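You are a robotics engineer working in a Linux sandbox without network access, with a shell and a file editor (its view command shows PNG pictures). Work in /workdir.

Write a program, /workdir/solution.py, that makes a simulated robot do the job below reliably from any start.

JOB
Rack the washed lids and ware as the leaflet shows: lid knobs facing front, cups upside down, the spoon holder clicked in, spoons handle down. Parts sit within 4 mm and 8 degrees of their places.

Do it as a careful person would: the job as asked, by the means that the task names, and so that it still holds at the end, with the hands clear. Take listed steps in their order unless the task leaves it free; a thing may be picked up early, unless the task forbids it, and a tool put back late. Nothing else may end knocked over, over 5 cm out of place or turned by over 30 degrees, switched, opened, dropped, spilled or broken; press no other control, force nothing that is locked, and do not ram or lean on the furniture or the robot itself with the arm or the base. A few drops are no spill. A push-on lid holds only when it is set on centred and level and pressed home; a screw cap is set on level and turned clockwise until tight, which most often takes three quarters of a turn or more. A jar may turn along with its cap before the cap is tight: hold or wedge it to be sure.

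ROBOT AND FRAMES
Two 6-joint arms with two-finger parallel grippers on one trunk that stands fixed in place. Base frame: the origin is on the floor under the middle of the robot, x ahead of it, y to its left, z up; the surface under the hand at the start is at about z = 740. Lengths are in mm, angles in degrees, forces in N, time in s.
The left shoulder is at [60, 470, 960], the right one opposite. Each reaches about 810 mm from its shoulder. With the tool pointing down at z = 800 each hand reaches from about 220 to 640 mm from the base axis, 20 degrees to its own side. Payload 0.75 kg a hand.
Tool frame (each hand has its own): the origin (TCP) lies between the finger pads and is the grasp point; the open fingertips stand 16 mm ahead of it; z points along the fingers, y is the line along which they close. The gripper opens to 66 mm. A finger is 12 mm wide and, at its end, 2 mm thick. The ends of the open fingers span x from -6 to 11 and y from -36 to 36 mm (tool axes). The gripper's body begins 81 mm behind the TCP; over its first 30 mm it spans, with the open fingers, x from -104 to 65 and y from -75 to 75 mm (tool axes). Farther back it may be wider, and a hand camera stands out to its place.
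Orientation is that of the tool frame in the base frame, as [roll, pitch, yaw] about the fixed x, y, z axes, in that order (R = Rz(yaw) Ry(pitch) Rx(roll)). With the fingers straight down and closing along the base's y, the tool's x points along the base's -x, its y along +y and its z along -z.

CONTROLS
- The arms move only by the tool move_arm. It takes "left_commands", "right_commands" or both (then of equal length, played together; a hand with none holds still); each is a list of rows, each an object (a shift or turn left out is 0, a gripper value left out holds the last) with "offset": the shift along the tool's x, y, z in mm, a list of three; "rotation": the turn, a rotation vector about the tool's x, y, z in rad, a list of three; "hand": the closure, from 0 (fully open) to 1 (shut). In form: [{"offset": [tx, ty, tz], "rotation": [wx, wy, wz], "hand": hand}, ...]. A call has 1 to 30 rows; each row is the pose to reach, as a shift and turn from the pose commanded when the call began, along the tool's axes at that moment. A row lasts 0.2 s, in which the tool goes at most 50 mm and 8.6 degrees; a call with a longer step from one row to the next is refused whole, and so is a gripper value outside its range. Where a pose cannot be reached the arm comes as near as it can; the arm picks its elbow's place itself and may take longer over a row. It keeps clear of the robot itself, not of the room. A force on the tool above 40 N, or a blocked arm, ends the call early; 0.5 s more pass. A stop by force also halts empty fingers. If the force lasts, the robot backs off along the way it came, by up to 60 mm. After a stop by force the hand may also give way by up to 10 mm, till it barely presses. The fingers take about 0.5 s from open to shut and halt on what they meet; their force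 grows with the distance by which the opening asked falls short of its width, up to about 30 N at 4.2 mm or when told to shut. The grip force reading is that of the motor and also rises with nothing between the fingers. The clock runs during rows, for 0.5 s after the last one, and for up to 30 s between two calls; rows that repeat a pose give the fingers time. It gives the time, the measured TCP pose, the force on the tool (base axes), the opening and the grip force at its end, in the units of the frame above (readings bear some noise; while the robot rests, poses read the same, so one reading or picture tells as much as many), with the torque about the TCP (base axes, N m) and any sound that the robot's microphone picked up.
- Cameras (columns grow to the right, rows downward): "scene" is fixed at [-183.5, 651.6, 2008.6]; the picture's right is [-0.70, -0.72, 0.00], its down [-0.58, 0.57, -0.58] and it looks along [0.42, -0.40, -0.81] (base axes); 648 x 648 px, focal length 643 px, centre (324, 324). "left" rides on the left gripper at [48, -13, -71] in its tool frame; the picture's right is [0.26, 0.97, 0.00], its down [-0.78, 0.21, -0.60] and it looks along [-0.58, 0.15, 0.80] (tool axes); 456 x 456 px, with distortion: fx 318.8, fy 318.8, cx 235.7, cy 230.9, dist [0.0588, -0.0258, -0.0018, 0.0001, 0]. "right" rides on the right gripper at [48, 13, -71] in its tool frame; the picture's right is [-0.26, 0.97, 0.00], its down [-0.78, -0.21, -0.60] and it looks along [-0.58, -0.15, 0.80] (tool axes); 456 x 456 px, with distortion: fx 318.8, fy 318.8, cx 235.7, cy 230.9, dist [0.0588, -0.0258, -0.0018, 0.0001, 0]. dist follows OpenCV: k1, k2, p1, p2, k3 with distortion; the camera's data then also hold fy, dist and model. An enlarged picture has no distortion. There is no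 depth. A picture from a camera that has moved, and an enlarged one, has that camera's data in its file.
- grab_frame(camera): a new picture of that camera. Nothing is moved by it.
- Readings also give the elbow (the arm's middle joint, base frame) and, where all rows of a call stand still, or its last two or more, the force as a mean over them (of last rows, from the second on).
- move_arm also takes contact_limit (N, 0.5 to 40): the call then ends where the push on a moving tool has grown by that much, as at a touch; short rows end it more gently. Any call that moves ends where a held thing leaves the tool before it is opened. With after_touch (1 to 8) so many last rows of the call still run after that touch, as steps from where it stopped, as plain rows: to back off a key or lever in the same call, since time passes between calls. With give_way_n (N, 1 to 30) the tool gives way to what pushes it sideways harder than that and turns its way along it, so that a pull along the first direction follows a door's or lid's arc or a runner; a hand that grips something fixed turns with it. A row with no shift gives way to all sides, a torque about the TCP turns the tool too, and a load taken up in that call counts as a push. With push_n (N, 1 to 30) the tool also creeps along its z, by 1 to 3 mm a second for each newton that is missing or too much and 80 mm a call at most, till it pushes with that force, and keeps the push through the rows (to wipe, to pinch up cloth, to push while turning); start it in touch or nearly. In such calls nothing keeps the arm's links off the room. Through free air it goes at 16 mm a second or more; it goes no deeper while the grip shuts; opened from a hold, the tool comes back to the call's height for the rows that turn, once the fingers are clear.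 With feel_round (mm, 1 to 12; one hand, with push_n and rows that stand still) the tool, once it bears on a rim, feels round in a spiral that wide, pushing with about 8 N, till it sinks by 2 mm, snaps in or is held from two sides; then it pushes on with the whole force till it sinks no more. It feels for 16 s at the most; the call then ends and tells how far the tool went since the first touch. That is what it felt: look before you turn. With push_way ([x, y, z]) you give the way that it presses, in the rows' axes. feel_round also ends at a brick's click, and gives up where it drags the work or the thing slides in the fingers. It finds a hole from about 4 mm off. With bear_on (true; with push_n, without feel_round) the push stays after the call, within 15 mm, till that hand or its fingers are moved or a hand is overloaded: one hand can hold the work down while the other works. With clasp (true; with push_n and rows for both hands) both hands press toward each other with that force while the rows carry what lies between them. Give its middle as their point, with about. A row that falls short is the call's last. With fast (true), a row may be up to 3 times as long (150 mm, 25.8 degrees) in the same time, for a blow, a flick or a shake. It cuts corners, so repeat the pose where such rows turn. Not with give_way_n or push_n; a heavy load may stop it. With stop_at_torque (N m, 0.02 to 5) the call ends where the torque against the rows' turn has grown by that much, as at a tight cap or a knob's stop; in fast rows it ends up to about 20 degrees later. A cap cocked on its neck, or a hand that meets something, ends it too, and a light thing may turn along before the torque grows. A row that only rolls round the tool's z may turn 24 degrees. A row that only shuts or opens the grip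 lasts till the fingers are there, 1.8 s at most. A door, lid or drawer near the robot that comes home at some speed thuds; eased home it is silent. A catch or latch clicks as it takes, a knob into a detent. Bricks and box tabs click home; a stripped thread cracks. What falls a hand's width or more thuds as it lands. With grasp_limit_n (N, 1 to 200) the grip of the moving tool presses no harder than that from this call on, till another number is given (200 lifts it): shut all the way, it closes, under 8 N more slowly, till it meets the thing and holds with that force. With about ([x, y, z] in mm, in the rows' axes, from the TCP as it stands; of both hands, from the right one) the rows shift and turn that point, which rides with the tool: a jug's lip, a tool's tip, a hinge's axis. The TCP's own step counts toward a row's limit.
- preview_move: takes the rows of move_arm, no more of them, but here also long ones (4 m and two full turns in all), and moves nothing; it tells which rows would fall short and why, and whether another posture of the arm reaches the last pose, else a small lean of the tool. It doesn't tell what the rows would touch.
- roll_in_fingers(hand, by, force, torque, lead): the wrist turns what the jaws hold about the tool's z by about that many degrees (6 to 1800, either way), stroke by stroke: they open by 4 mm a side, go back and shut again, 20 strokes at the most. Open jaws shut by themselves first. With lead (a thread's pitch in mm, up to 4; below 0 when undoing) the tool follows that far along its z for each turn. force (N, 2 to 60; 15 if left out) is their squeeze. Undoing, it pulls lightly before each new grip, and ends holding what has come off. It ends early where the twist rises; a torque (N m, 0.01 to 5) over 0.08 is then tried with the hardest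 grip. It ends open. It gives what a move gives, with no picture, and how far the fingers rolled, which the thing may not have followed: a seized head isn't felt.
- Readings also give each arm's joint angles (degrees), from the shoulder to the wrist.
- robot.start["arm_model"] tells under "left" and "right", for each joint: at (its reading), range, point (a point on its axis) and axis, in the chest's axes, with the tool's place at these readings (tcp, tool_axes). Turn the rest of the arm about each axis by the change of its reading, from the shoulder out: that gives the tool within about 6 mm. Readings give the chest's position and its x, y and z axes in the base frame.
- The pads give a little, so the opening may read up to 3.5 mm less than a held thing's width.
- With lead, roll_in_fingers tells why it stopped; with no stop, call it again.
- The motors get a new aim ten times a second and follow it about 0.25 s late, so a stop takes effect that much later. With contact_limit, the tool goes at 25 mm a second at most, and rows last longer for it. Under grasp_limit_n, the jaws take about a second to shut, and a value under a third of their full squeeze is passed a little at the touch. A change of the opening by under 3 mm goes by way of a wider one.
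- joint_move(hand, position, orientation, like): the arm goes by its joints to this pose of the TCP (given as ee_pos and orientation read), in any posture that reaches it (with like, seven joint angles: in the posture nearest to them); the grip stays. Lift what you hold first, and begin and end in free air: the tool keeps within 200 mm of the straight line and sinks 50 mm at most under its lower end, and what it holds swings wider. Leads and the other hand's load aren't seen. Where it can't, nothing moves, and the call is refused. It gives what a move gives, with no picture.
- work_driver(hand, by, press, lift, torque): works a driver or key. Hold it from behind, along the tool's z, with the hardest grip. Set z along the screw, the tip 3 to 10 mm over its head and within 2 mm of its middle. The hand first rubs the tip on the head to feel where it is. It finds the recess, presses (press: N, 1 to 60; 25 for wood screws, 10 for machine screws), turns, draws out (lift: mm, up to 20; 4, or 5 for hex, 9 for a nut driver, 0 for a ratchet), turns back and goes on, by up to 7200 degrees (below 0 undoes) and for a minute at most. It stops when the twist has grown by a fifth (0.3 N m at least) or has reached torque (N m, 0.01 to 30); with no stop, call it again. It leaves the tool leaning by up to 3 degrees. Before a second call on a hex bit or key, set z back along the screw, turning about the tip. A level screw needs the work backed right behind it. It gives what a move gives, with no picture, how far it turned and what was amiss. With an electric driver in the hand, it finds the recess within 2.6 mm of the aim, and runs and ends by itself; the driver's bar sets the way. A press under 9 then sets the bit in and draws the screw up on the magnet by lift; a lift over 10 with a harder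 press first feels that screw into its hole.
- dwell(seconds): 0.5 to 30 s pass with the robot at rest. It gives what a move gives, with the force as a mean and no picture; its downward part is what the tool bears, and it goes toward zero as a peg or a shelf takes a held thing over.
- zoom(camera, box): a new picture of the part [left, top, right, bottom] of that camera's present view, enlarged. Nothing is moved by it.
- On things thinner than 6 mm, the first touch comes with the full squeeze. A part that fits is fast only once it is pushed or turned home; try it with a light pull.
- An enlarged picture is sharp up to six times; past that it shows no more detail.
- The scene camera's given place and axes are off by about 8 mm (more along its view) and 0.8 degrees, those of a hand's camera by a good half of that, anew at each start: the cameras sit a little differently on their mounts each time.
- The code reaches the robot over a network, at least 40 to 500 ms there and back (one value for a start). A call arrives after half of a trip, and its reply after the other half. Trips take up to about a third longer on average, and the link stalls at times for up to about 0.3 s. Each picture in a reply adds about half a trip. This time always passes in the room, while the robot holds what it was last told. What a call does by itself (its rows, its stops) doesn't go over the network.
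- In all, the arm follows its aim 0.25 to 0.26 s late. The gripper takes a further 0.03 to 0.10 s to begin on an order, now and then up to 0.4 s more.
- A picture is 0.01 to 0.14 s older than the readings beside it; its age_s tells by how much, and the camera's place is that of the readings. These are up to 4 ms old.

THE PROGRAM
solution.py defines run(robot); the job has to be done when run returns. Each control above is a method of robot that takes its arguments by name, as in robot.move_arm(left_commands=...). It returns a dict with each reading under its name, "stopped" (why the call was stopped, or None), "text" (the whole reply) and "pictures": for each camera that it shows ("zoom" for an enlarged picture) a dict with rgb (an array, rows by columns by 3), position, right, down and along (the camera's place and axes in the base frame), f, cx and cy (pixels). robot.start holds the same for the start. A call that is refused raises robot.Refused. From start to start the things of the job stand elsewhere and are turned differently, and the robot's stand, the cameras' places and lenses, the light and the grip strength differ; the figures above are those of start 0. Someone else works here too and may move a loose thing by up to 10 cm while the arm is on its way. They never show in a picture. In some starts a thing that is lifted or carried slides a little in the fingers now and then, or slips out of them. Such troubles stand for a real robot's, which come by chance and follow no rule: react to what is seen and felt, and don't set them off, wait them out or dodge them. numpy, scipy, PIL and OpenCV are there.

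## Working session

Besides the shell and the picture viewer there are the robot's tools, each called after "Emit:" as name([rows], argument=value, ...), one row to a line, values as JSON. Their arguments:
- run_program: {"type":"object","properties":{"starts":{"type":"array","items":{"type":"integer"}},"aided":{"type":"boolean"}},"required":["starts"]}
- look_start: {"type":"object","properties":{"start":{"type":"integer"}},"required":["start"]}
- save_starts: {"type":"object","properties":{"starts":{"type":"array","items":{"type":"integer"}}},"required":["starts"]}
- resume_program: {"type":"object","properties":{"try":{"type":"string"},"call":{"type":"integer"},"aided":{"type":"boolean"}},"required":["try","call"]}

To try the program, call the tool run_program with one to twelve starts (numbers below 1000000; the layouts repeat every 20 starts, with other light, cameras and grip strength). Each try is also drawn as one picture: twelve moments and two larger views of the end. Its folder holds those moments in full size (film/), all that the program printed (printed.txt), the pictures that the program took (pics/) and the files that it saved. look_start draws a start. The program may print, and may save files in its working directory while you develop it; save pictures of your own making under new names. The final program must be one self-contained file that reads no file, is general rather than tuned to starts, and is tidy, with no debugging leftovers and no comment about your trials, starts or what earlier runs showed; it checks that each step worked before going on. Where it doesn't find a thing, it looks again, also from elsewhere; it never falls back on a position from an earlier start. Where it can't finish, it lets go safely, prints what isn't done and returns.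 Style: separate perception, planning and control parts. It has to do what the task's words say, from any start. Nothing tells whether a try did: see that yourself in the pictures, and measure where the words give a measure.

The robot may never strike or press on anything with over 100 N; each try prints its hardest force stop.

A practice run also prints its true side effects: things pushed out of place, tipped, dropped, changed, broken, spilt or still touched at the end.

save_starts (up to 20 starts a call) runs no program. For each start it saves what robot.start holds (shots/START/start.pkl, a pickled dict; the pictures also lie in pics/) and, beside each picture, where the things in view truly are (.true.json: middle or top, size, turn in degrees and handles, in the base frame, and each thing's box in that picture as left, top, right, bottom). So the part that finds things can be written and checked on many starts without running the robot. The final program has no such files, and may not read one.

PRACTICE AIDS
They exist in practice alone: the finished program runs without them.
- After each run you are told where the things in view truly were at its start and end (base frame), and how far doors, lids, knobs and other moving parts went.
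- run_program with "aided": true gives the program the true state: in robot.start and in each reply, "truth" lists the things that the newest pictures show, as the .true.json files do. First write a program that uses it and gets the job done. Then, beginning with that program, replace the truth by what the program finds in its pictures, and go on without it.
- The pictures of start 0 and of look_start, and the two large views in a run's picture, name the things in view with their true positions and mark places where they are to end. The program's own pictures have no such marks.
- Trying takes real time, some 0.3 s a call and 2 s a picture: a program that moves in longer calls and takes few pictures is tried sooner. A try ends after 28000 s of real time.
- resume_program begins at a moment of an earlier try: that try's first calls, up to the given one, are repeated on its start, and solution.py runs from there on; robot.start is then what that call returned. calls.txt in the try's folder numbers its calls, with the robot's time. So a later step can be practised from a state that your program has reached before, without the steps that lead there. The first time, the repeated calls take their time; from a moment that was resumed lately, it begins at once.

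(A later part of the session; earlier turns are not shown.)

```bash
cd /workdir/dev; cat src/70_job.py
```

```text
# ======================================================================================================================
# The job
# ======================================================================================================================

RACK_POINTS = grid([-110, 0, 125], [-150, -50, 50, 150], [35])
SIDE_AREAS = {"left": (-230, 330, 180, 700), "right": (-290, 300, -720, -180)}  # x from, x to, y from, y to in the rack's frame
GRIP_SPREAD = np.array([2.5, 0.8, 2.5, 3.0, 7.0, 3.0])  # how a thing may have shifted and turned in the fingers
LOOSE_SPREAD = np.array([3.0, 3.0, 3.0, 5.0, 5.0, 5.0])  # and how when it is let go
SEARCH_STEPS = [(0, 0), (0, 0), (-0.8, 0), (0.8, 0), (0, 0.8), (0, -0.8), (-1.4, 0.8), (1.4, -0.8), (-1.4, -0.8), (1.4, 0.8)]
FINGER_END = np.array([[PAD_MIDDLE, 0, FINGERTIP]])


class Cell:
    """The robot in its room: moves that keep clear of things, and looks at them."""

    def __init__(self, robot):
        self.calibration, self.room = Calibration(), Room()
        self.arms = {side: Arm(robot, side, self.calibration) for side in SIDES}
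        self.cameras = Cameras(robot, self.calibration, self.arms)

    def obstacles(self, side):
        partner = self.arms[other(side)]
        return self.room.on_the_way() + partner.body.solids(partner.joints).grown(8)

    def go(self, side, joints, margin=16.0):
        arm = self.arms[side]
        if travel_length(arm.joints, joints) > 10:
            corners = plan_path(arm.body, arm.joints, joints, self.obstacles(side), margin)
            if corners is None:
                raise Setback(f"the {side} arm finds no free way")
            arm.travel(corners)

    def rest(self, side, points):
        """Draws an arm back to where it hides least of some points from the scene camera."""
        arm, postures = self.arms[side], rest_postures(side)
        hidden = [arm.body.solids(joints).grown(15).hide(self.cameras.scene_pose[:3, 3], points).mean() for joints in postures]
        self.go(side, postures[np.argmin(hidden + travel_length(arm.joints, postures) / 20000)])

    def find_rack(self):
        """Gives the rack a first rough place, from the scene camera or else from a hand."""
        region = grid(range(300, 700, 60), range(-400, 300, 60), [30])
        for side in SIDES:
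            self.rest(side, region)
        for name in ("scene",) + SIDES:
            if name != "scene":
                postures, _ = viewpoints(self.arms[name].body, region.mean(0), [480], [60, 75])
                self.go(name, postures[np.nanargmin(strain(postures))], 40.0)
            view = self.cameras.take(name, region if name == "scene" else None, 40)
            guesses = [shift(x, y) for x, y in grid([430, 550], [-260, -130, 0, 130])]
            found = [align_rack(guess, view, 110 / norm(guess[:3, 3] - view.eye) / DEG, range(-9, 10, 3)) for guess in guesses]
            pose = max(found, key=lambda pair: pair[0])[1]
            way = pose[:3, 3] - view.eye
            pose = shift(*(view.eye - way * view.eye[2] / way[2])) @ rot_z(heading(pose))
            fit = sight_rack(pose, view, 1.5 if name == "scene" else 8.0)
            if fit.support > 0.55 and fit.seen > 0.3:
                self.calibration.first_rack = self.room.rack = pose
                return
            if name != "scene":
                self.rest(name, region)
        raise Setback("the rack was not found")

    def calibrate(self, side):
        """Looks at the rack from many sides till the arm's errors are known."""
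        arm, calibration = self.arms[side], self.calibration
        postures, _ = viewpoints(arm.body, apply(self.room.rack, [10, 20, 30]), [290, 370], [32, 48, 64, 80], [-100, -50, 0, 50, 100])
        postures = postures[strain(postures) < 0.5]
        postures = postures[np.random.default_rng(0).permutation(len(postures))[:160]]
        sightings = 0
        for _ in range(16):
            margin = 38.0 if sightings < 2 else 20.0
            obstacles = self.obstacles(side)
            for index in telling_postures(calibration, side, postures, arm.joints):
                camera = Camera(self.cameras.lenses[side], arm.body.tool(postures[index]) @ camera_mount(side),
                                ROBOT_TABLE + hand_solids(arm.width).moved(arm.body.tool(postures[index])))
                if camera.sees(apply(self.room.rack, RACK_POINTS)).mean() > 0.65 and arm.body.gap(postures[index], obstacles) > margin:
                    break
            else:
                break
            self.go(side, postures[index], margin)
            postures = np.delete(postures, index, 0)
            view = self.cameras.take(side)
            fit = sight_rack(self.room.rack, view, np.clip(2.5 * calibration.doubt(side, arm.readings), 1.0, 15.0))
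            if fit.support > 0.58:
                calibration.add(side, arm.readings, inverse(fit.pose) @ view.pose, fit.covariance)
                self.room.rack = calibration.rack()
                sightings += 1
            if sightings >= 9:
                return
        if sightings < 5:
            raise Setback(f"the {side} hand does not see the rack well enough")

    def calibrate_scene_camera(self):
        view = self.cameras.take("scene", apply(self.room.rack, RACK_POINTS), 40)
        fit = sight_rack(self.room.rack, view, 3.0)
        self.cameras.scene_trusted = fit.support > 0.55 and fit.seen > 0.3
        if self.cameras.scene_trusted:
            self.cameras.scene_pose = self.room.rack @ inverse(fit.pose) @ view.pose

    def overlook(self, side, points, distances, count=1, earlier=(), subject=None, margin=22.0, zoom=True):
        """Views of some points from an arm's camera, each as clear and from as new a direction as can be."""
        arm, partner, target, views = self.arms[side], self.arms[other(side)], points.mean(0), []
        postures, eyes = viewpoints(arm.body, target, distances, [25, 40, 54, 66, 78] if subject else [42, 54, 66, 78], [-35, 0, 35])
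        ways, earlier = unit(eyes - target), [unit(view.eye - target) for view in earlier]
        obstacles = self.obstacles(side)
        screens = self.room.near_work([subject]) + partner.body.solids(partner.joints, partner.thing is not subject)
        for _ in range(count):
            likeness = np.max([abs(ways @ way) for way in earlier], 0) if earlier else 0.0
            costs = strain(postures) + travel_length(arm.joints, postures) / 4000 + norm(eyes - target, axis=1) / 800
            costs += 1.5 * likeness ** 3 - (0.0 if subject else 0.8) * ways[:, 2]
            index = clearest_view(arm.body, self.cameras.lenses[side], postures, costs, points, screens, obstacles, margin)
            if index is None:
                break
            self.go(side, postures[index])
            views.append(self.cameras.take(side, points if zoom else None, 35, subject))
            earlier.append(ways[index])
        return views

    def scene_views(self, points, border, subject=None):
        """The scene camera's view of some points, if it can see them."""
        if self.cameras.scene_trusted and self.cameras.camera("scene", subject).sees(points).mean() > 0.2:
            return [self.cameras.take("scene", points, border, subject)]
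        return []

    def survey(self, side):
        """Finds the ware on one side of the rack."""
        x0, x1, y0, y1 = SIDE_AREAS[side]
        points = apply(self.room.rack, grid(np.linspace(x0, x1, 5), np.linspace(y0, y1, 5), [30]))
        self.rest(side, points)
        views = self.scene_views(points, 10)
        missing = dict(WARE[side])
        for parts in ((points[:15], points[10:]), (points[0::5], points[4::5], points[20:]), (points[1::5], points[3::5])):
            for part in parts:
                views += self.overlook(side, part, [340, 400], 2 if len(part) > 5 else 1, zoom=False)
            chart = Chart(views, self.room.rack @ shift(x0 - 60, y0 - 40), (x1 - x0 + 100, y1 - y0 + 80))
            for kind in missing:
                poses = find_things(kind, missing[kind], chart, self.room.near_work()) if missing[kind] else []
                self.room.things += [Thing(kind, pose) for pose in poses]
                missing[kind] -= len(poses)
            if not any(missing.values()):
                break
        self.rest(side, apply(self.room.rack, RACK_POINTS))

    def prepare(self):
        self.find_rack()
        for side in SIDES:
            self.calibrate(side)
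            self.rest(side, apply(self.room.rack, RACK_POINTS))
        self.calibrate_scene_camera()
        for side in SIDES:
            self.survey(side)
        self.room.surveyed = True

    def sight(self, thing, views):
        """Updates a resting thing's pose, and tells whether the views show it there or near by."""
        others = self.room.near_work([thing])
        if thing.upright():
            fit = fit_resting(thing.kind, thing.pose, views, others)
        else:
            fit = Fit(thing.shape, thing.pose, LOOSE_SPREAD, views, others)
        if convincing(thing.kind, fit, 0.06):
            thing.pose = fit.pose
            return True
        corner = shift(thing.pose[0, 3] - 220, thing.pose[1, 3] - 220)
        poses = find_things(thing.kind, 1, Chart(views, corner, (440, 440)), self.room.ware([thing])) + [fit.pose] * convincing(thing.kind, fit)
        thing.pose = poses[0] if poses else thing.pose
        return bool(poses)

    def check_grip(self, side, views):
        """Measures how a held thing sits in the fingers, and tells whether the views show it."""
        arm, hold = self.arms[side], self.arms[side].hold
        for scale in (1.0, 2.5):
            fit = Fit(hold.thing.shape, arm.tool @ hold.pose, scale * GRIP_SPREAD, views, self.room.near_work(), arm.tool @ shift(PAD_MIDDLE, 0, 8))
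            if convincing(hold.thing.kind, fit, least_seen=0.2):
                hold.pose, hold.thing.pose = inverse(arm.tool) @ fit.pose, fit.pose
                return True
        return False

    def glance(self, side, thing):
        """Views of a thing that is at one hand: from that hand and from the scene camera."""
        return [self.cameras.take(side, without=thing)] + self.scene_views(thing.points(), 25, thing)

    def watch(self, side, thing):
        """The same views, and one from the other hand, which goes to where it sees the thing well."""
        views = self.glance(side, thing)
        return views + self.overlook(other(side), thing.points(), [230, 320, 420], 1, views[:1], thing, 40.0)

    def watch_again(self, side, thing):
        """Views from both hands as they stand; the scene camera stands in if the other hand does not see the thing."""
        points = thing.points()
        if self.cameras.camera(other(side), thing).sees(points, self.room.near_work([thing])).mean() < 0.2:
            return self.glance(side, thing)
        return [self.cameras.take(side, without=thing), self.cameras.take(other(side), points, 25, thing)]


class Job(Cell):
    """Carries the things to their places."""

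    def bodies(self):
        return {side: arm.body for side, arm in self.arms.items()}

    def carrier(self, thing):
        return next((side for side, arm in self.arms.items() if arm.thing is thing), None)

    def station(self, thing, place):
        return Station(self.room.rack @ place.aims, self.room.near_work([thing]), place.rise, place.costs, place)

    def seated(self, thing):
        return not (thing.held or thing.lost) and thing.place.holds(inverse(self.room.rack) @ thing.pose)

    def reach(self, side, tool):
        """Brings the open fingers in along their own axis."""
        arm = self.arms[side]
        for back in (14.0, 5.0):
            arm.slide(tool @ shift(z=-back))
            arm.steer(tool @ shift(z=-back))
        if arm.settle(tool, 1.0, FINGER_END) > 3.5:
            raise Setback(f"the {side} hand does not get to its grip")

    def approach(self, side, thing, end, start=None):
        """Brings an open hand in front of a thing, looks once more, and gives the grip to take."""
        arm, giver, views = self.arms[side], self.carrier(thing), []
        if not giver:
            views = self.scene_views(thing.points(), 110) + self.overlook(side, thing.points(), [240, 300], 1, subject=thing, zoom=False)
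            if not self.sight(thing, views):
                thing.lost = True
                raise Setback(f"the {thing.kind} is not where it was")
        for _ in range(4):
            expected = thing.pose
            obstacles = start.obstacles if giver else self.room.near_work([thing])
            grip = plan_transfer(arm.body, GRIPS[thing.kind], [Station(expected, obstacles, self.lift(thing)), end])
            if grip.tools is None:
                raise Setback(f"the {side} hand finds no grip on the {thing.kind}")
            arm.set_opening(grip.opening)
            self.go(side, arm.body.solve(grip.tools[0] @ shift(z=-BACK_OFF)))
            if giver:
                seen = self.check_grip(giver, self.glance(giver, thing) + [self.cameras.take(side, without=thing)])
            else:
                views = [self.cameras.take(side)] + views
                seen = self.sight(thing, views)
            if not seen:
                raise Setback(f"the {thing.kind} is not in sight")
            tool = thing.pose @ inverse(expected) @ grip.tools[0]
            if norm(tool[:3, 3] - grip.tools[0][:3, 3]) < 6:
                return tool, grip
        raise Setback(f"the {thing.kind} does not stay where it is")

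    def lift(self, thing):
        """How far a thing has to be raised to come free."""
        if thing.held:
            return 0.0
        near = norm(apply(inverse(self.room.rack), thing.pose[:3, 3]) - thing.place.pose[:3, 3]) < 30
        return thing.place.rise if near else LIFT

    def pick(self, side, thing, end, start=None):
        """Takes a thing up, or over from the other hand, in a grip that also serves at the station end."""
        arm, giver, lift = self.arms[side], self.carrier(thing), self.lift(thing)
        tool, grip = self.approach(side, thing, end, start)
        self.reach(side, tool)
        arm.set_opening(0.0)
        if not max(grip.width - 5.0, 1.2) < arm.width < grip.width + 2.5:
            width = arm.width
            arm.set_opening(grip.opening)
            raise Setback(f"the fingers closed to {width:.0f} mm, which is not the {thing.kind}")
        pose = thing.pose
        if giver:
            self.let_go(giver)
        arm.hold, thing.held = Hold(thing, inverse(tool) @ pose, arm.width, grip.opening), True
        if lift:
            arm.slide(shift(z=lift) @ tool)
        self.check_grip(side, self.glance(side, thing))

    def let_go(self, side):
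        arm, hold = self.arms[side], self.arms[side].hold
        tool, arm.hold, hold.thing.held = arm.tool, None, False
        arm.set_opening(hold.opening)
        arm.slide(tool @ shift(z=-BACK_OFF))

    def carry(self, side, station):
        """Takes a held thing to just over a station, and gives the pose that it is to have there."""
        arm = self.arms[side]
        transfer = plan_transfer(arm.body, arm.hold.grips(), [station])
        if transfer.tools is None:
            raise Setback(f"the {side} hand cannot put the {arm.thing.kind} down as it holds it")
        self.go(side, arm.body.solve(shift(z=station.rise) @ transfer.tools[0]))
        return transfer.tools[0] @ arm.hold.pose

    def set_down(self, side, goal, station):
        """Lets a held thing down to a pose. Where it catches on the way, it is raised, looked at and tried again."""
        arm, hold, place = self.arms[side], self.arms[side].hold, station.place
        entry, seated = (place.entry, place.seated) if place else (6.0, 5.0)
        foot = apply(inverse(goal), lowest_points(apply(goal, hold.thing.shape.balls[:, :3])))
        height, views = station.rise, self.watch(side, hold.thing)
        for attempt, aside in enumerate(SEARCH_STEPS):
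            if views and not self.check_grip(side, views):
                raise Setback(f"the {hold.thing.kind} is not seen in the {side} hand")
            tool, points = shift(*aside, 0) @ goal @ inverse(hold.pose), apply(hold.pose, foot)
            arm.settle(shift(z=height) @ tool, 0.8 if height <= entry + 4 else 1.2, points, (1, 1, 0.3))
            if height > entry + 4:
                height = arm.let_down(tool, steps_down(height, entry), points)
                if height < entry + HELD_UP:
                    self.check_grip(side, self.watch_again(side, hold.thing))
                    tool, points = shift(*aside, 0) @ goal @ inverse(hold.pose), apply(hold.pose, foot)
                    arm.settle(shift(z=entry) @ tool, 0.8, points, (1, 1, 0.3))
                    height = entry
            if height <= entry + 4:
                height = arm.let_down(tool, steps_down(height, max(seated - 4.5, 0.3)), points)
            if height < seated:
                return
            arm.ease()
            height = entry if height < entry + 2 else min(height + 10, station.rise)
            arm.slide(shift(z=height + 1) @ tool)
            views = self.watch_again(side, hold.thing) if attempt % 2 == 0 else []
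        raise Setback(f"the {hold.thing.kind} does not go down into its place")

    def inspect(self, side, thing):
        """Measures how a thing has come to rest."""
        views = self.watch(side, thing)
        for scale in (1.0, 2.5):
            fit = Fit(thing.shape, thing.pose, scale * LOOSE_SPREAD, views, self.room.near_work([thing]))
            if convincing(thing.kind, fit):
                thing.pose = fit.pose
                return
        thing.lost = True

    def click_in(self, thing):
        """Presses on the holder's middle till it snaps into its seat, and tells whether it did."""
        station = Station(self.room.rack @ thing.place.pose, self.room.near_work([thing]), 20.0)
        presses = {side: plan_transfer(body, HOLDER_PRESSES, [station]) for side, body in self.bodies().items()}
        side = min(SIDES, key=lambda name: presses[name].cost)
        if presses[side].tools is None:
            raise Setback("no hand reaches the holder's middle")
        arm, tool = self.arms[side], presses[side].tools[0]
        self.rest(other(side), thing.points())
        arm.set_opening(0.0)
        self.go(side, arm.body.solve(shift(z=35) @ tool))
        arm.settle(shift(z=14) @ tool, 1.2, FINGER_END)
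        arm.let_down(tool, np.arange(8, -34, -4), FINGER_END, 45.0)
        snapped = arm.snapped
        arm.ease()
        arm.slide(shift(z=40) @ tool)
        arm.set_opening(FULL_OPENING)
        self.inspect(side, thing)
        return snapped

    def move_on(self, thing):
        """Takes a thing one leg on: to its place, or to where the other arm can fetch it."""
        target = self.station(thing, thing.place)
        side, end = plan_leg(self.bodies(), {name: arm.hold for name, arm in self.arms.items()}, self.room, thing, target)
        if side is None:
            raise Setback(f"there is no way to bring the {thing.kind} to its place")
        self.rest(other(side), thing.points())
        if not thing.held:
            self.pick(side, thing, end)
        goal = self.carry(side, end)
        if end.taker:
            self.pick(other(side), thing, target, end.taker)
            self.rest(side, thing.points())
            side, end = other(side), target
            goal = self.carry(side, end)
        self.set_down(side, goal, end)
        self.let_go(side)
        self.inspect(side, thing)

    def fill(self, place):
        things = [thing for thing in self.room.things if thing.kind == place.kind and thing.place is None]
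        thing = min(things, key=lambda t: t.pose[0, 3])
        thing.place = place
        if thing.kind in LID_SIZES:
            self.room.level_patches.append((thing.pose[:3, 3].copy(), LID_SIZES[thing.kind][0]))
        for _ in range(3):
            self.move_on(thing)
            if self.seated(thing) and (thing.kind != "holder" or self.click_in(thing)):
                return
```

```bash
cd /workdir/dev; cat src/60_control.py
```

```text
# ======================================================================================================================
# Control
# ======================================================================================================================

HELD_UP = 7.0  # a tool that stays this far above its aim is resting on something


class Setback(Exception):
    """A step did not work."""


def order(robot, control, **arguments):
    try:
        return getattr(robot, control)(**arguments)
    except robot.Refused as refusal:
        raise Setback(f"{control} was refused: {refusal}") from None


def joint_readings(reply, side):
    angles, sign = reply[side + "_joint angles"], MIRROR[side]
    return np.array([sign * angles[0], angles[1], angles[3], sign * angles[4], angles[5], sign * angles[6]], float)


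class Arm:
    """Moves one arm in the world frame. Its joints are soft and have friction, so their aims lead the angles wanted."""

    def __init__(self, robot, side, calibration):
        self.robot, self.side, self.calibration = robot, side, calibration
        self.hold = None
        self.snapped = False  # whether something has been heard to snap home
        self.read(robot.start)
        self.forget_aim()

    def forget_aim(self):
        """After a stop the aim is only roughly known: it is about where the arm stands."""
        self.aim, self.push, self.trim, self.adrift = self.readings, np.zeros(6), np.zeros(6), True

    def read(self, reply):
        self.reply, self.width = reply, reply[self.side + "_width"]
        self.snapped |= any(sound in str(reply.get("heard")) for sound in ("snap", "click"))
        pose = shift(*reply[self.side + "_ee_pos"])
        pose[:3, :3] = Rotation.from_euler("xyz", reply[self.side + "_orientation"], degrees=True).as_matrix()
        self.readings = nearest_joints(inverse(shoulder_pose(self.side)) @ pose, joint_readings(reply, self.side))

    @property
    def thing(self):
        return self.hold.thing if self.hold else None

    @property
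    def joints(self):
        return self.readings + self.calibration.offsets(self.side)

    @property
    def body(self):
        load = (self.thing.shape, self.hold.pose) if self.hold else None
        return Body(self.side, self.calibration.shoulder(self.side), self.width, load)

    @property
    def tool(self):
        return self.calibration.shoulder(self.side) @ tool_pose(self.joints)

    def lead(self, joints, push):
        """The aims at which the joints come to these angles when pushed in these directions."""
        torques = gravity_torques(joints)
        sag = torques * [0, 0.13, 0.13, 0.5, 0.15, 0] + [0, 0.2, 0, 0, 0, 0]
        friction = np.array([0.12, 0.3 + 0.07 * abs(torques[1]), 0.4, 0.18, 0.16, 0.12])
        return joints - self.calibration.offsets(self.side) - sag + push * friction + self.trim

    def take_command(self):
        """Gives the arm an aim where it stands, so that later rows have a known pose to count from."""
        self.push, self.trim = np.zeros(6), np.zeros(6)
        aim = self.lead(self.joints, self.push)
        pose, sign = shoulder_pose(self.side) @ tool_pose(aim), MIRROR[self.side]
        self.read(order(
            self.robot, "joint_move", hand=self.side, position=pose[:3, 3].tolist(),
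            orientation=(Rotation.from_matrix(pose[:3, :3]).as_euler("xyz") / DEG).tolist(),
            like=[float(a) for a in (sign * aim[0], aim[1], 0, aim[2], sign * aim[3], aim[4], sign * aim[5])]))
        self.aim, self.adrift = aim, False

    def play(self, aims):
        """Sends joint aims, one for each row."""
        for first in range(0, len(aims), 30):
            part = aims[first:first + 30]
            twists = to_twist(inverse(tool_pose(self.aim)) @ tool_pose(part))
            rows = [{"offset": t[:3].tolist(), "rotation": (t[3:] * DEG).tolist()} for t in twists]
            self.read(order(self.robot, "move_arm", **{self.side + "_commands": rows}))
            self.aim, stop = part[-1], self.reply["stopped"] or "out of reach" * ("out of reach" in self.reply["text"])
            if stop:
                self.forget_aim()
            self.mind_load()
            if stop:
                raise Setback(f"the {self.side} arm was stopped: {stop}")

    def mind_load(self):
        """Keeps a held thing's pose up to date, and notices when the fingers have closed on nothing."""
        thing = self.thing
        if thing:
            thing.pose = self.tool @ self.hold.pose
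            if self.width < 1.2 or "left the tool" in str(self.reply["stopped"]):
                self.hold, thing.held, thing.lost = None, False, True
                raise Setback(f"the {thing.kind} has slipped out of the {self.side} hand")

    def follow(self, path):
        """Passes through postures, one for each row."""
        if np.isnan(path).any():
            raise Setback(f"the {self.side} arm cannot reach that far")
        aims, last = [], self.joints
        for joints in path:
            moving = abs(joints - last) * JOINT_LEVERS > 0.45
            self.push, last = np.where(moving, np.sign(joints - last), self.push), np.where(moving, joints, last)
            aims.append(self.lead(joints, self.push))
        easing = math.ceil(travel_length(self.aim, aims[0]) / 16)
        self.play(np.vstack([between_joints(self.aim, aims[0], np.arange(1, easing) / easing), aims]))

    def travel(self, corners, step=None):
        """Goes through postures in straight joins, easing off at each. A row is at most step millimetres long."""
        if self.adrift:
            self.take_command()
        step = step or (24.0 if self.hold else 38.0)
        path = []
        for start, end in zip(corners, corners[1:]):
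            tools = tool_pose(between_joints(start, end, np.linspace(0, 1, 13)))
            twists = to_twist(inverse(tools[:-1]) @ tools[1:])
            count = math.ceil(12 * max(norm(twists[:, :3], axis=1).max(), 5.5 * norm(twists[:, 3:], axis=1).max(), 0.1) / step)
            speeds = np.r_[0.25, 0.6, np.ones(max(count - 1, 0)), 0.6, 0.25]
            path += list(between_joints(start, end, np.cumsum(speeds) / speeds.sum()))
        self.trim = self.trim / 2
        self.follow(np.array(path))

    def slide(self, tool, step=8.0):
        """Takes the tool along a straight line."""
        self.follow(self.body.line(self.tool, tool, step)[1:])

    def miss(self, tool, points):
        """How far points that ride with the tool are from where they would be at this tool pose."""
        return apply(self.tool, points) - apply(tool, points)

    def steer(self, tool):
        """Trims the aims by what the joints now lack of a tool pose."""
        errors = np.nan_to_num(self.body.solve(tool, loosely=True) - self.joints)
        self.trim = np.clip(self.trim + np.where(errors * self.push > 0, 0.65, 0.35) * errors, -1.0, 1.0)

    def settle(self, tool, tolerance=1.0, points=np.zeros((1, 3)), weights=(1, 1, 1), tries=12):
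        """Goes to a tool pose and corrects the aim till the points are within the tolerance; gives how far off they stay."""
        for attempt in range(tries + 1):
            miss = norm(self.miss(tool, points) * weights, axis=1).max()
            if miss < tolerance * max(1, attempt / 6) or attempt == tries:
                return miss
            if attempt:
                self.steer(tool)
            self.slide(tool)

    def let_down(self, tool, heights, points, most_lag=HELD_UP):
        """Goes down through heights over a tool pose, steering at each, and gives the height at which it ends or is held up."""
        self.snapped = False
        for height in heights:
            self.follow(self.body.solve(shift(z=height) @ tool, loosely=True)[None])
            lag = self.miss(shift(z=height) @ tool, points)[:, 2].mean()
            if lag > most_lag or self.snapped:
                break
            self.steer(shift(z=height + lag * (0.2 if height > 4 else 1.0)) @ tool)
        return height + lag

    def ease(self):
        """Stops pressing: brings the aim back to where the arm stands."""
        self.push, self.trim = np.zeros(6), np.zeros(6)
        self.follow(self.joints[None])

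    def set_opening(self, opening):
        if opening == 0 or abs(opening - self.width) > 1:
            hand = float(np.clip(1 - opening / FULL_OPENING, 0, 1))
            self.read(order(self.robot, "move_arm", **{self.side + "_commands": [{"hand": hand}]}))
            if self.reply["stopped"]:
                self.forget_aim()


class Cameras:
    """Takes pictures and gives them their true poses."""

    def __init__(self, robot, calibration, arms):
        self.robot, self.calibration, self.arms = robot, calibration, arms
        self.lenses = robot.start["pictures"]
        self.scene_pose, self.scene_trusted = calibration.trunk() @ camera_pose(self.lenses["scene"]), False

    def blockers(self, name, without=None):
        """The robot as it stands, but for one held thing."""
        return Solids.join([ROBOT_TABLE] + [arm.body.solids(arm.joints, arm.thing is not without) for arm in self.arms.values()])

    def camera(self, name, without=None):
        pose = self.scene_pose if name == "scene" else self.calibration.camera(name, self.arms[name].readings)
        return Camera(self.lenses[name], pose, self.blockers(name, without))

    def take(self, name, points=None, border=0.0, without=None):
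        """A view from a camera, enlarged to some points with a border of so many millimetres if they are given."""
        camera = self.camera(name, without)
        half = np.inf
        if points is not None:
            pixels = np.clip(camera.project(points), 0, camera.size)
            half = max(np.ptp(pixels, axis=0).max() / 2 + border * camera.focal / norm(points.mean(0) - camera.eye), camera.size[0] / 11)
        if half < 0.42 * camera.size[0]:
            middle = np.clip((pixels.min(0) + pixels.max(0)) / 2, half + 1, camera.size - half - 1).astype(int)
            box = [int(v) for v in np.r_[middle - int(half), middle + int(half)]]
            picture = order(self.robot, "zoom", camera=name, box=box)["pictures"]["zoom"]
        else:
            picture = order(self.robot, "grab_frame", camera=name)["pictures"][name]
        if name == "scene":
            return View(picture, self.scene_pose, camera.blockers)
        arm = self.arms[name]
        arm.readings = nearest_joints(inverse(shoulder_pose(name)) @ camera_pose(picture) @ inverse(camera_mount(name)), arm.readings)
        return View(picture, self.calibration.camera(name, arm.readings), camera.blockers)
```

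```bash
cd /workdir/dev; cat src/50_planning.py src/55_grips.py
```

```text
# ======================================================================================================================
# Planning
# ======================================================================================================================

ROBOT_TABLE = Solids.box([-260, -620, 50], [178, 620, 96])
TRAY_RIMS = Solids.box([-500, -1500, -100], [1500, 1500, 15])
UNSEEN_THINGS = Solids.box([-500, -1500, -100], [1500, 1500, 110])
BEHIND_RACK = Solids.box([0, -225, 0], [20, 225, 310]).moved(shift(168) @ rot_y(23)) + Solids.box([345, -1500, 0], [500, 1500, 900]) \
    + Solids.box([-500, -1200, 0], [500, -980, 900])
CLOTHS = Solids.box([-180, 600, 0], [300, 900, 60])
JOINT_LEVERS = np.array([10.0, 10.0, 7.0, 3.5, 4.0, 2.5])  # about how far a degree moves the hand
PLAN_LOW, PLAN_HIGH = np.array([-120.0, -70, 22, -160, 11, -165]), np.array([120.0, 68, 150, 160, 114, 165])
PLAN_SLACK = np.array([8.0, 1.5, 5, 8, 5, 4])  # how far a correction may go beyond these


class Thing:
    """A piece of ware: where it was last seen, whether it is held or lost, and the place in the rack that it is meant for."""

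    def __init__(self, kind, pose):
        self.kind, self.shape, self.pose = kind, SHAPES[kind], pose
        self.first_pose, self.held, self.lost = pose, False, False
        self.place = None

    def upright(self):
        return self.pose[2, 2] > math.cos(2.5 * DEG)

    def points(self):
        """A few dozen points spread over it."""
        return apply(self.pose, self.shape.balls[::1 + len(self.shape.balls) // 40, :3])


class Room:
    """What is known to stand round the robot."""

    def __init__(self):
        self.rack, self.things, self.surveyed = None, [], False
        self.level_patches = []  # middle and radius of each patch that a wide thing has lain on

    def ware(self, without=()):
        return Solids.join(t.shape.solids.moved(t.pose) for t in self.things if not (t.held or t.lost or t in without))

    def fixtures(self):
        if self.rack is None:
            return ROBOT_TABLE + BEHIND_RACK.moved(shift(440)).only([True, True, False])
        return ROBOT_TABLE + (RACK.solids + BEHIND_RACK).moved(self.rack)

    def near_work(self, without=()):
        """What a hand must miss when it reaches down to a thing."""
        return self.fixtures() + self.ware(without)

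    def on_the_way(self, without=()):
        """What a hand must miss on its way from one place to the next."""
        if not self.surveyed:
            return self.fixtures() + UNSEEN_THINGS
        return self.fixtures() + self.ware(without) + TRAY_RIMS + CLOTHS.moved(self.rack)

    def in_rack(self, points):
        return (abs(apply(inverse(self.rack), points)[..., :2]) < [145, 185]).all(-1)

    def relief(self, spots):
        """The height of what is known to lie at some spots on the counter."""
        points, eye = np.c_[spots, np.zeros(len(spots))], np.r_[spots.mean(0), 1e5]
        solids = self.near_work()
        tops = np.concatenate([eye[2] * (1 - solids.free_share(eye, part)) for part in np.array_split(points, 1 + len(points) // 2000)])
        return np.maximum(tops, np.where(self.in_rack(points), RACK_FLOOR, TRAY / 2))

    def ground(self, thing):
        """The height of the surface that a thing rests on: the rack's floor, a tray or the counter."""
        balls = move_balls(thing.pose, thing.shape.balls)
        if self.in_rack(thing.pose[:3, 3]):
            return RACK_FLOOR
        return TRAY if (balls[:, 2] - balls[:, 3]).min() > TRAY / 2 else 0.0

    def free_spots(self, thing):
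        """Poses at which a thing can be stood for a while: where it was found, where a wide thing has lain, or in the rack."""
        radius = (norm(thing.shape.balls[:, :2], axis=1) + thing.shape.balls[:, 3]).max()
        spots = [middle + way * (size - radius) for middle, size in self.level_patches if size > radius for way in circle(8)]
        if thing.kind in CUP_SIZES:
            spots += list(apply(self.rack, [(x, y, RACK_FLOOR) for x, y in [(-28, -30), (-28, -53)] + SHORT_PEGS]))
        poses = [thing.first_pose] + [shift(*spot) @ rot_z(heading(thing.first_pose)) for spot in spots if thing.kind != "spoon"]
        obstacles = self.ware([thing])
        return [pose for pose in poses if obstacles.gap(move_balls(pose, thing.shape.balls)) > 5]


class Body:
    """An arm's bulk in the world, with its fingers at one opening and perhaps a load: a shape and its pose in the tool frame."""

    def __init__(self, side, shoulder, opening, load=None):
        self.side, self.shoulder, self.opening, self.load = side, shoulder, opening, load
        loads = [move_balls(load[1], load[0].balls)] if load else []
        self.front = np.vstack([finger_balls(opening)] + loads)
        self.hand = hand_balls(side) + [0, 0, 0, 3]

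    def holding(self, opening, load=None):
        return Body(self.side, self.shoulder, opening, load)

    def tool(self, joints):
        return self.shoulder @ tool_pose(joints)

    def solve(self, tools, loosely=False):
        """The joints for tool poses; NaN where they are out of range."""
        joints, slack = solve_joints(inverse(self.shoulder) @ tools)[..., 0, :], PLAN_SLACK * loosely
        return np.where(((joints > PLAN_LOW - slack) & (joints < PLAN_HIGH + slack)).all(-1, keepdims=True), joints, np.nan)

    def line(self, start, end, step=8.0):
        """The joints along the straight way between two tool poses."""
        twist = to_twist(inverse(start) @ end)
        count = math.ceil(max(norm(twist[:3]), 3 * norm(twist[3:]), 1e-3) / step)
        return self.solve(between(start, end, np.linspace(0, 1, count + 1)), loosely=True)

    def limbs(self, links):
        base = self.shoulder[:3, 3]
        return [(base - 130 * EZ, base + 30 * EZ, 70)] + limb_ends(links)

    def solids(self, joints, with_load=True):
        links = self.shoulder @ link_poses(joints)
        parts = [Solids.rod(*limb) for limb in self.limbs(links)] + [hand_solids(self.opening).moved(links[6])]
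        return Solids.join(parts + ([self.load[0].solids.moved(links[6] @ self.load[1])] if self.load and with_load else []))

    def gap(self, joints, obstacles):
        """The least distance from the obstacles and from the arm itself."""
        links = self.shoulder @ link_poses(joints)
        limbs = self.limbs(links)
        front, hand = move_balls(links[6], self.front), move_balls(links[6], self.hand)
        arm = np.vstack([ball_chain(a, b, r + 4, r + 4, 2 + int(norm(b - a) / 45)) for a, b, r in limbs[2:]])
        own = Solids.join(Solids.rod(*limb) for limb in limbs[:4])
        return min(obstacles.gap(front, 40), obstacles.gap(hand, 40), obstacles.gap(arm, 40), TRAY_RIMS.gap(hand, 40),
                   own.gap(np.vstack([front, hand[self.hand[:, 2] > -140]]), 40) + 6)

    def least_gap(self, path, obstacles, enough=-np.inf):
        """The least gap along a path; the search ends at once when it falls to enough."""
        least = -np.inf if np.isnan(path).any() else np.inf
        for joints in path:
            if least <= enough:
                break
            least = min(least, self.gap(joints, obstacles))
        return least

    def free(self, start, end, obstacles, margin, end_margins):
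        """Whether the straight join of two postures keeps a margin, which may be smaller towards either end."""
        length, done = travel_length(start, end), 0.0
        while done < length:
            gap = self.gap(start + (end - start) * done / length, obstacles)
            wanted = min(margin, end_margins[0] + 0.12 * max(done - 20, 0), end_margins[1] + 0.12 * max(length - done - 20, 0))
            if gap < wanted:
                return False
            done += max(gap - wanted / 2, 5.0)
        return True

    def is_low(self, joints):
        """Whether the fingers or their load are as low as the ware on the counter."""
        return move_balls(self.tool(joints), self.front)[:, 2].min() < 105


def travel_length(start, end):
    return norm((end - start) * JOINT_LEVERS, axis=-1)


def strain(joints):
    """How near a posture comes to the ends of the joints' ranges: 0 when well inside, NaN when outside."""
    room = np.minimum(joints - PLAN_LOW, PLAN_HIGH - joints)
    return (np.maximum(1 - room / [18, 8, 18, 18, 14, 18], 0) ** 2).sum(-1)


def plan_path(body, start, goal, obstacles, margin):
    """Postures from start to goal whose straight joins keep clear of the obstacles and rather high up, or None."""
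    ends = {k: body.gap(joints, obstacles) - 1.5 for k, joints in enumerate((start, goal))}
    if not (body.is_low(start) or body.is_low(goal)) and body.free(start, goal, obstacles, margin, ends):
        return [start, goal]
    random = np.random.default_rng(0)
    nodes = [start, goal]
    for joints, height, back in itertools.product((start, goal, (start + goal) / 2), (30, 80, 150, 220), (0, 60)):
        nodes.append(body.solve(shift(z=height) @ body.tool(joints) @ shift(z=-back)))
    for spread in (0, 12, 25, 40):
        around = between_joints(start, goal, random.uniform(size=30 if spread else 0)) + [0, -spread / 2, 0, 0, 0, 0]
        nodes += list(np.clip(around + random.normal(size=around.shape) * spread, PLAN_LOW, PLAN_HIGH))
        nodes = nodes[:2] + [n for n in nodes[2:] if not np.isnan(n).any() and body.gap(n, obstacles) > margin]
        low = np.array([body.is_low(node) for node in nodes], float)
        lengths = travel_length(np.array(nodes)[:, None], np.array(nodes)) * (1 + low + low[:, None]) + 60
        checked = set()
        for _ in range(150):
            before = csgraph.dijkstra(lengths, indices=1, return_predecessors=True)[1]
            if before[0] < 0:
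                break
            route = [0]
            while route[-1] != 1:
                route.append(before[route[-1]])
            for i, j in set(zip(route, route[1:])) - checked:
                if not body.free(nodes[i], nodes[j], obstacles, margin, [ends.get(k, margin) for k in (i, j)]):
                    lengths[i, j] = lengths[j, i] = np.inf
                    break
                checked.add((i, j))
            else:
                return [nodes[i] for i in route]
    return None


def between_joints(start, end, shares):
    return start + np.multiply.outer(shares, end - start)


def viewpoints(body, target, distances, elevations, rolls=(0,)):
    """Postures in which the hand's camera sees a point between the open fingers, and where the camera then is."""
    mount = camera_mount(body.side)
    sight = frame(mount[:3, 3], [-0.48, -0.13 * MIRROR[body.side], 0.87], EX)
    azimuth, elevation, roll, distance = grid(range(-180, 180, 15), elevations, rolls, distances).T
    eyes = shift(*target) @ rot_z(azimuth) @ rot_y(90 + elevation) @ rot_z(roll)
    eyes[:, :3, 3] -= distance[:, None] * eyes[:, :3, 2]
    joints = body.solve(eyes @ inverse(sight))
    reached = ~np.isnan(joints[:, 0])
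    return joints[reached], eyes[reached, :3, 3]


def clearest_view(body, lens, postures, costs, points, screens, obstacles, margin):
    """The index of the free posture for which its cost and the share of the points that it does not see are least."""
    least, best = np.inf, None
    for index in np.argsort(costs)[:250]:
        if costs[index] >= least:
            break
        tool = body.tool(postures[index])
        camera = Camera(lens, tool @ camera_mount(body.side), hand_solids(body.opening).moved(tool))
        cost = costs[index] + 3 * (1 - camera.sees(points, screens).mean())
        if cost < least and body.gap(postures[index], obstacles) >= margin:
            least, best = cost, index
    return best


def lowest_points(points):
    """Of the points of a thing that is let down, those that go in first."""
    return points[points[:, 2] < points[:, 2].min() + 12]


def steps_down(start, end):
    return np.linspace(start, end, math.ceil((start - end) / 9) + 2)[1:]


def rest_postures(side):
    """Postures with the hand drawn in and high up."""
    return np.array([[waist * MIRROR[side], lean, 112, 0, 92, 0] for waist in (0, -25, 25, -50, -75) for lean in (-38, -52)], float)


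def telling_postures(calibration, side, postures, now):
    """The postures in the order of how much a sight of the rack from them would tell, less a little for the way there."""
    noise = np.array([0.6] * 3 + [0.1] * 3)
    slopes = np.array([calibration.slopes(side, joints - calibration.offsets(side)) for joints in postures]) / noise[:, None]
    gains = np.linalg.slogdet(np.eye(6) + slopes @ calibration.covariance @ np.swapaxes(slopes, 1, 2))[1]
    return np.argsort(travel_length(now, postures) / 2500 - gains / gains.max() * 2)


class Grips:
    """The ways to hold one kind of thing, and the turns that leave it looking the same.

    Each way has a tool pose in the thing's frame, a cost, the width that it spans and the opening that it needs.
    """

    def __init__(self, choices, spins):
        self.tools, self.costs, self.widths, self.openings = (np.array(column) for column in zip(*choices))
        self.spins = np.array(spins)


def pinches(point, depth, tilts, width, opening, cost=0.0, stance=np.eye(4)):
    """Tool poses from above that close along y on a point, depth behind the fingertips, tilted about y."""
    return [(shift(*point) @ stance @ rot_y(tilt) @ DOWN @ rot_z(flip) @ shift(-PAD_MIDDLE, 0, depth - FINGERTIP),
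             cost + (tilt / 55) ** 2, width, opening) for tilt in tilts for flip in (0, 180)]


def make_grips():
    round_spins = rot_z(np.arange(0, 360, 8))
    grips = {kind: Grips(pinches([0, 0, height - 6], 9, (0, 12, 24, 36, 48), 41, 62), round_spins)
             for kind, (_, height) in LID_SIZES.items()}
    grips["tumbler"] = Grips(pinches([0, 0, 72], 8, (0, 15, 30, 40, 48, 56, 64, 72, 85), 49, 66), round_spins)
    grips["bowl"] = Grips(pinches([0, 0, 23], 9, (0, 15, 30, 42, 55), 53, 66), round_spins)
    wall = [pinch for tilt in range(-40, 41, 10)
            for pinch in pinches([0, 82.3, 5 + 5 * abs(math.sin(tilt * DEG))], 0, [tilt], 3.5, 16, 0, rot_x(-20.5))]
    grips["plate"] = Grips(wall, round_spins)
    tubes = pinches([18, 0, 52], 9, range(-30, 46, 15), 25, 44)
    for azimuth in (-25, 0, 25):
        tubes += pinches([54, 0, 52], 9, (0, 15, 30, 42, 54), 25, 44, 0.6 + abs(azimuth) / 40, rot_z(azimuth))
    grips["holder"] = Grips(tubes, rot_z([0, 180]))
    handle = [pinch for x in (4, 10, 16) for pinch in pinches([x, 0, 0], 6, range(0, 51, 10), 8, 24)]
    grips["spoon"] = Grips(handle + pinches([51, 0, -1], 5.5, (20, 30, 38, 45), 26.5, 37, 1.0), rot_x([0, 180]))
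    return grips


GRIPS = make_grips()
HOLDER_PRESSES = Grips([press for azimuth in range(0, 360, 30) for press in pinches([18, 0, 62], 0, (15, 28, 40, 50), 0, 0, 0, rot_z(azimuth))],
                       rot_z([0, 180]))  # shut fingers in the mouth of a middle tube
BACK_OFF, LIFT = 50.0, 40.0


class Hold:
    """How a thing sits in a hand: its pose in the tool frame, the fingers' width on it and the opening that frees it."""

    def __init__(self, thing, pose, width, opening):
        self.thing, self.pose, self.width, self.opening = thing, pose, width, opening

    def grips(self):
        return Grips([(inverse(self.pose), 0.0, self.width, self.opening)], GRIPS[self.thing.kind].spins)


class Station:
    """Poses at which a thing may be taken or let go. The open hand comes and goes along its fingers, the load straight up and down."""

    def __init__(self, poses, obstacles, rise=LIFT, costs=0.0, place=None):
        self.poses, self.obstacles, self.rise, self.place = np.reshape(poses, (-1, 4, 4)), obstacles, rise, place
        self.costs = np.broadcast_to(costs, len(self.poses))
        self.taker = None  # for a station in the air: the one at which the other hand takes over

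    def options(self, body, grips):
        """The tool poses for each grip, and their costs as far as the arm's reach goes."""
        tools = (self.poses[:, None] @ grips.spins).reshape(-1, 4, 4) @ grips.tools[:, None]
        ends = (tools, tools @ shift(z=-BACK_OFF), shift(z=self.rise) @ tools)
        strains = np.nan_to_num(np.max([strain(body.solve(end)) for end in ends], 0), nan=np.inf, posinf=np.inf)
        return tools, strains + np.repeat(self.costs, len(grips.spins))

    def crowding(self, body, tool, width, opening):
        """A cost for how near the arm comes to other things; infinite if it would touch one."""
        gap = body.holding(opening).least_gap(body.line(tool, tool @ shift(z=-BACK_OFF), 25), self.obstacles, 0.5)
        if gap > 0.5:
            gap = min(gap, body.holding(width).least_gap(body.line(tool, shift(z=self.rise) @ tool, 25)[1:], self.obstacles, 0.5))
        return (max(10 - gap, 0) / 6) ** 2 if gap > 0.5 else np.inf


class Transfer:
    """A grip's cost, its tool pose at each of some stations, its width and its opening."""

    def __init__(self, cost=np.inf, tools=None, width=None, opening=None):
        self.cost, self.tools, self.width, self.opening = cost, tools, width, opening


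def plan_transfer(body, grips, stations, worst=np.inf):
    """The best grip that serves all stations; one of infinite cost if none costs less than worst."""
    tools, costs = zip(*(station.options(body, grips) for station in stations))
    checked = set()
    while True:
        totals = grips.costs + sum(cost.min(1) for cost in costs)
        grip = totals.argmin()
        if totals[grip] >= worst:
            return Transfer()
        picks = [(k, grip, cost[grip].argmin()) for k, cost in enumerate(costs)]
        pending = [pick for pick in picks if pick not in checked]
        if not pending:
            return Transfer(totals[grip], [tools[k][grip, i] for k, _, i in picks], grips.widths[grip], grips.openings[grip])
        k, _, i = pending[-1]
        costs[k][grip, i] += stations[k].crowding(body, tools[k][grip, i], grips.widths[grip], grips.openings[grip])
        checked.add(pending[-1])


def changeovers(room, thing, giver):
    """Stations at which an arm can leave a thing to be taken anew: free spots, and for the plate also the other hand."""
    obstacles = room.near_work([thing])
    stations = [Station(spot, obstacles) for spot in room.free_spots(thing) if thing.held or norm(spot - thing.pose) > 20]
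    for x, y in grid([330, 400], [-80, 0, 80]) if thing.kind == "plate" else ():
        given, taken = (Station(shift(x, y, 250), obstacles + Solids.box([-500, y, 200], [900, y + 900 * sign, 900]), 0.0)
                        for sign in (MIRROR[giver], -MIRROR[giver]))
        given.taker = taken
        stations.append(given)
    return stations


def plan_leg(bodies, holds, room, thing, target):
    """The arm for the next leg of a thing's way to a station, and where that leg ends: there, or at a changeover."""
    def first_cost(side, end, worst):
        if thing.held:
            return plan_transfer(bodies[side], holds[side].grips(), [end], worst).cost
        return plan_transfer(bodies[side], GRIPS[thing.kind], [start, end], worst).cost

    start, least, leg = Station(thing.pose, room.near_work([thing])), np.inf, (None, None)
    sides = [side for side in SIDES if not thing.held or holds[side] and holds[side].thing is thing]
    for side in sides:
        cost = first_cost(side, target, least)
        if cost < least:
            least, leg = cost, (side, target)
    extra = {"tumbler": 1.5, "plate": 2.5}.get(thing.kind, 10.0)
    for side in sides if least > extra else ():
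        for end in changeovers(room, thing, side):
            cost = extra + first_cost(side, end, least - extra)
            if cost < least:
                cost += min(plan_transfer(bodies[taker], GRIPS[thing.kind], [end.taker or end, target], least - cost).cost
                            for taker in ([other(side)] if end.taker else SIDES))
            if cost < least:
                least, leg = cost, (side, end)
    return leg
```

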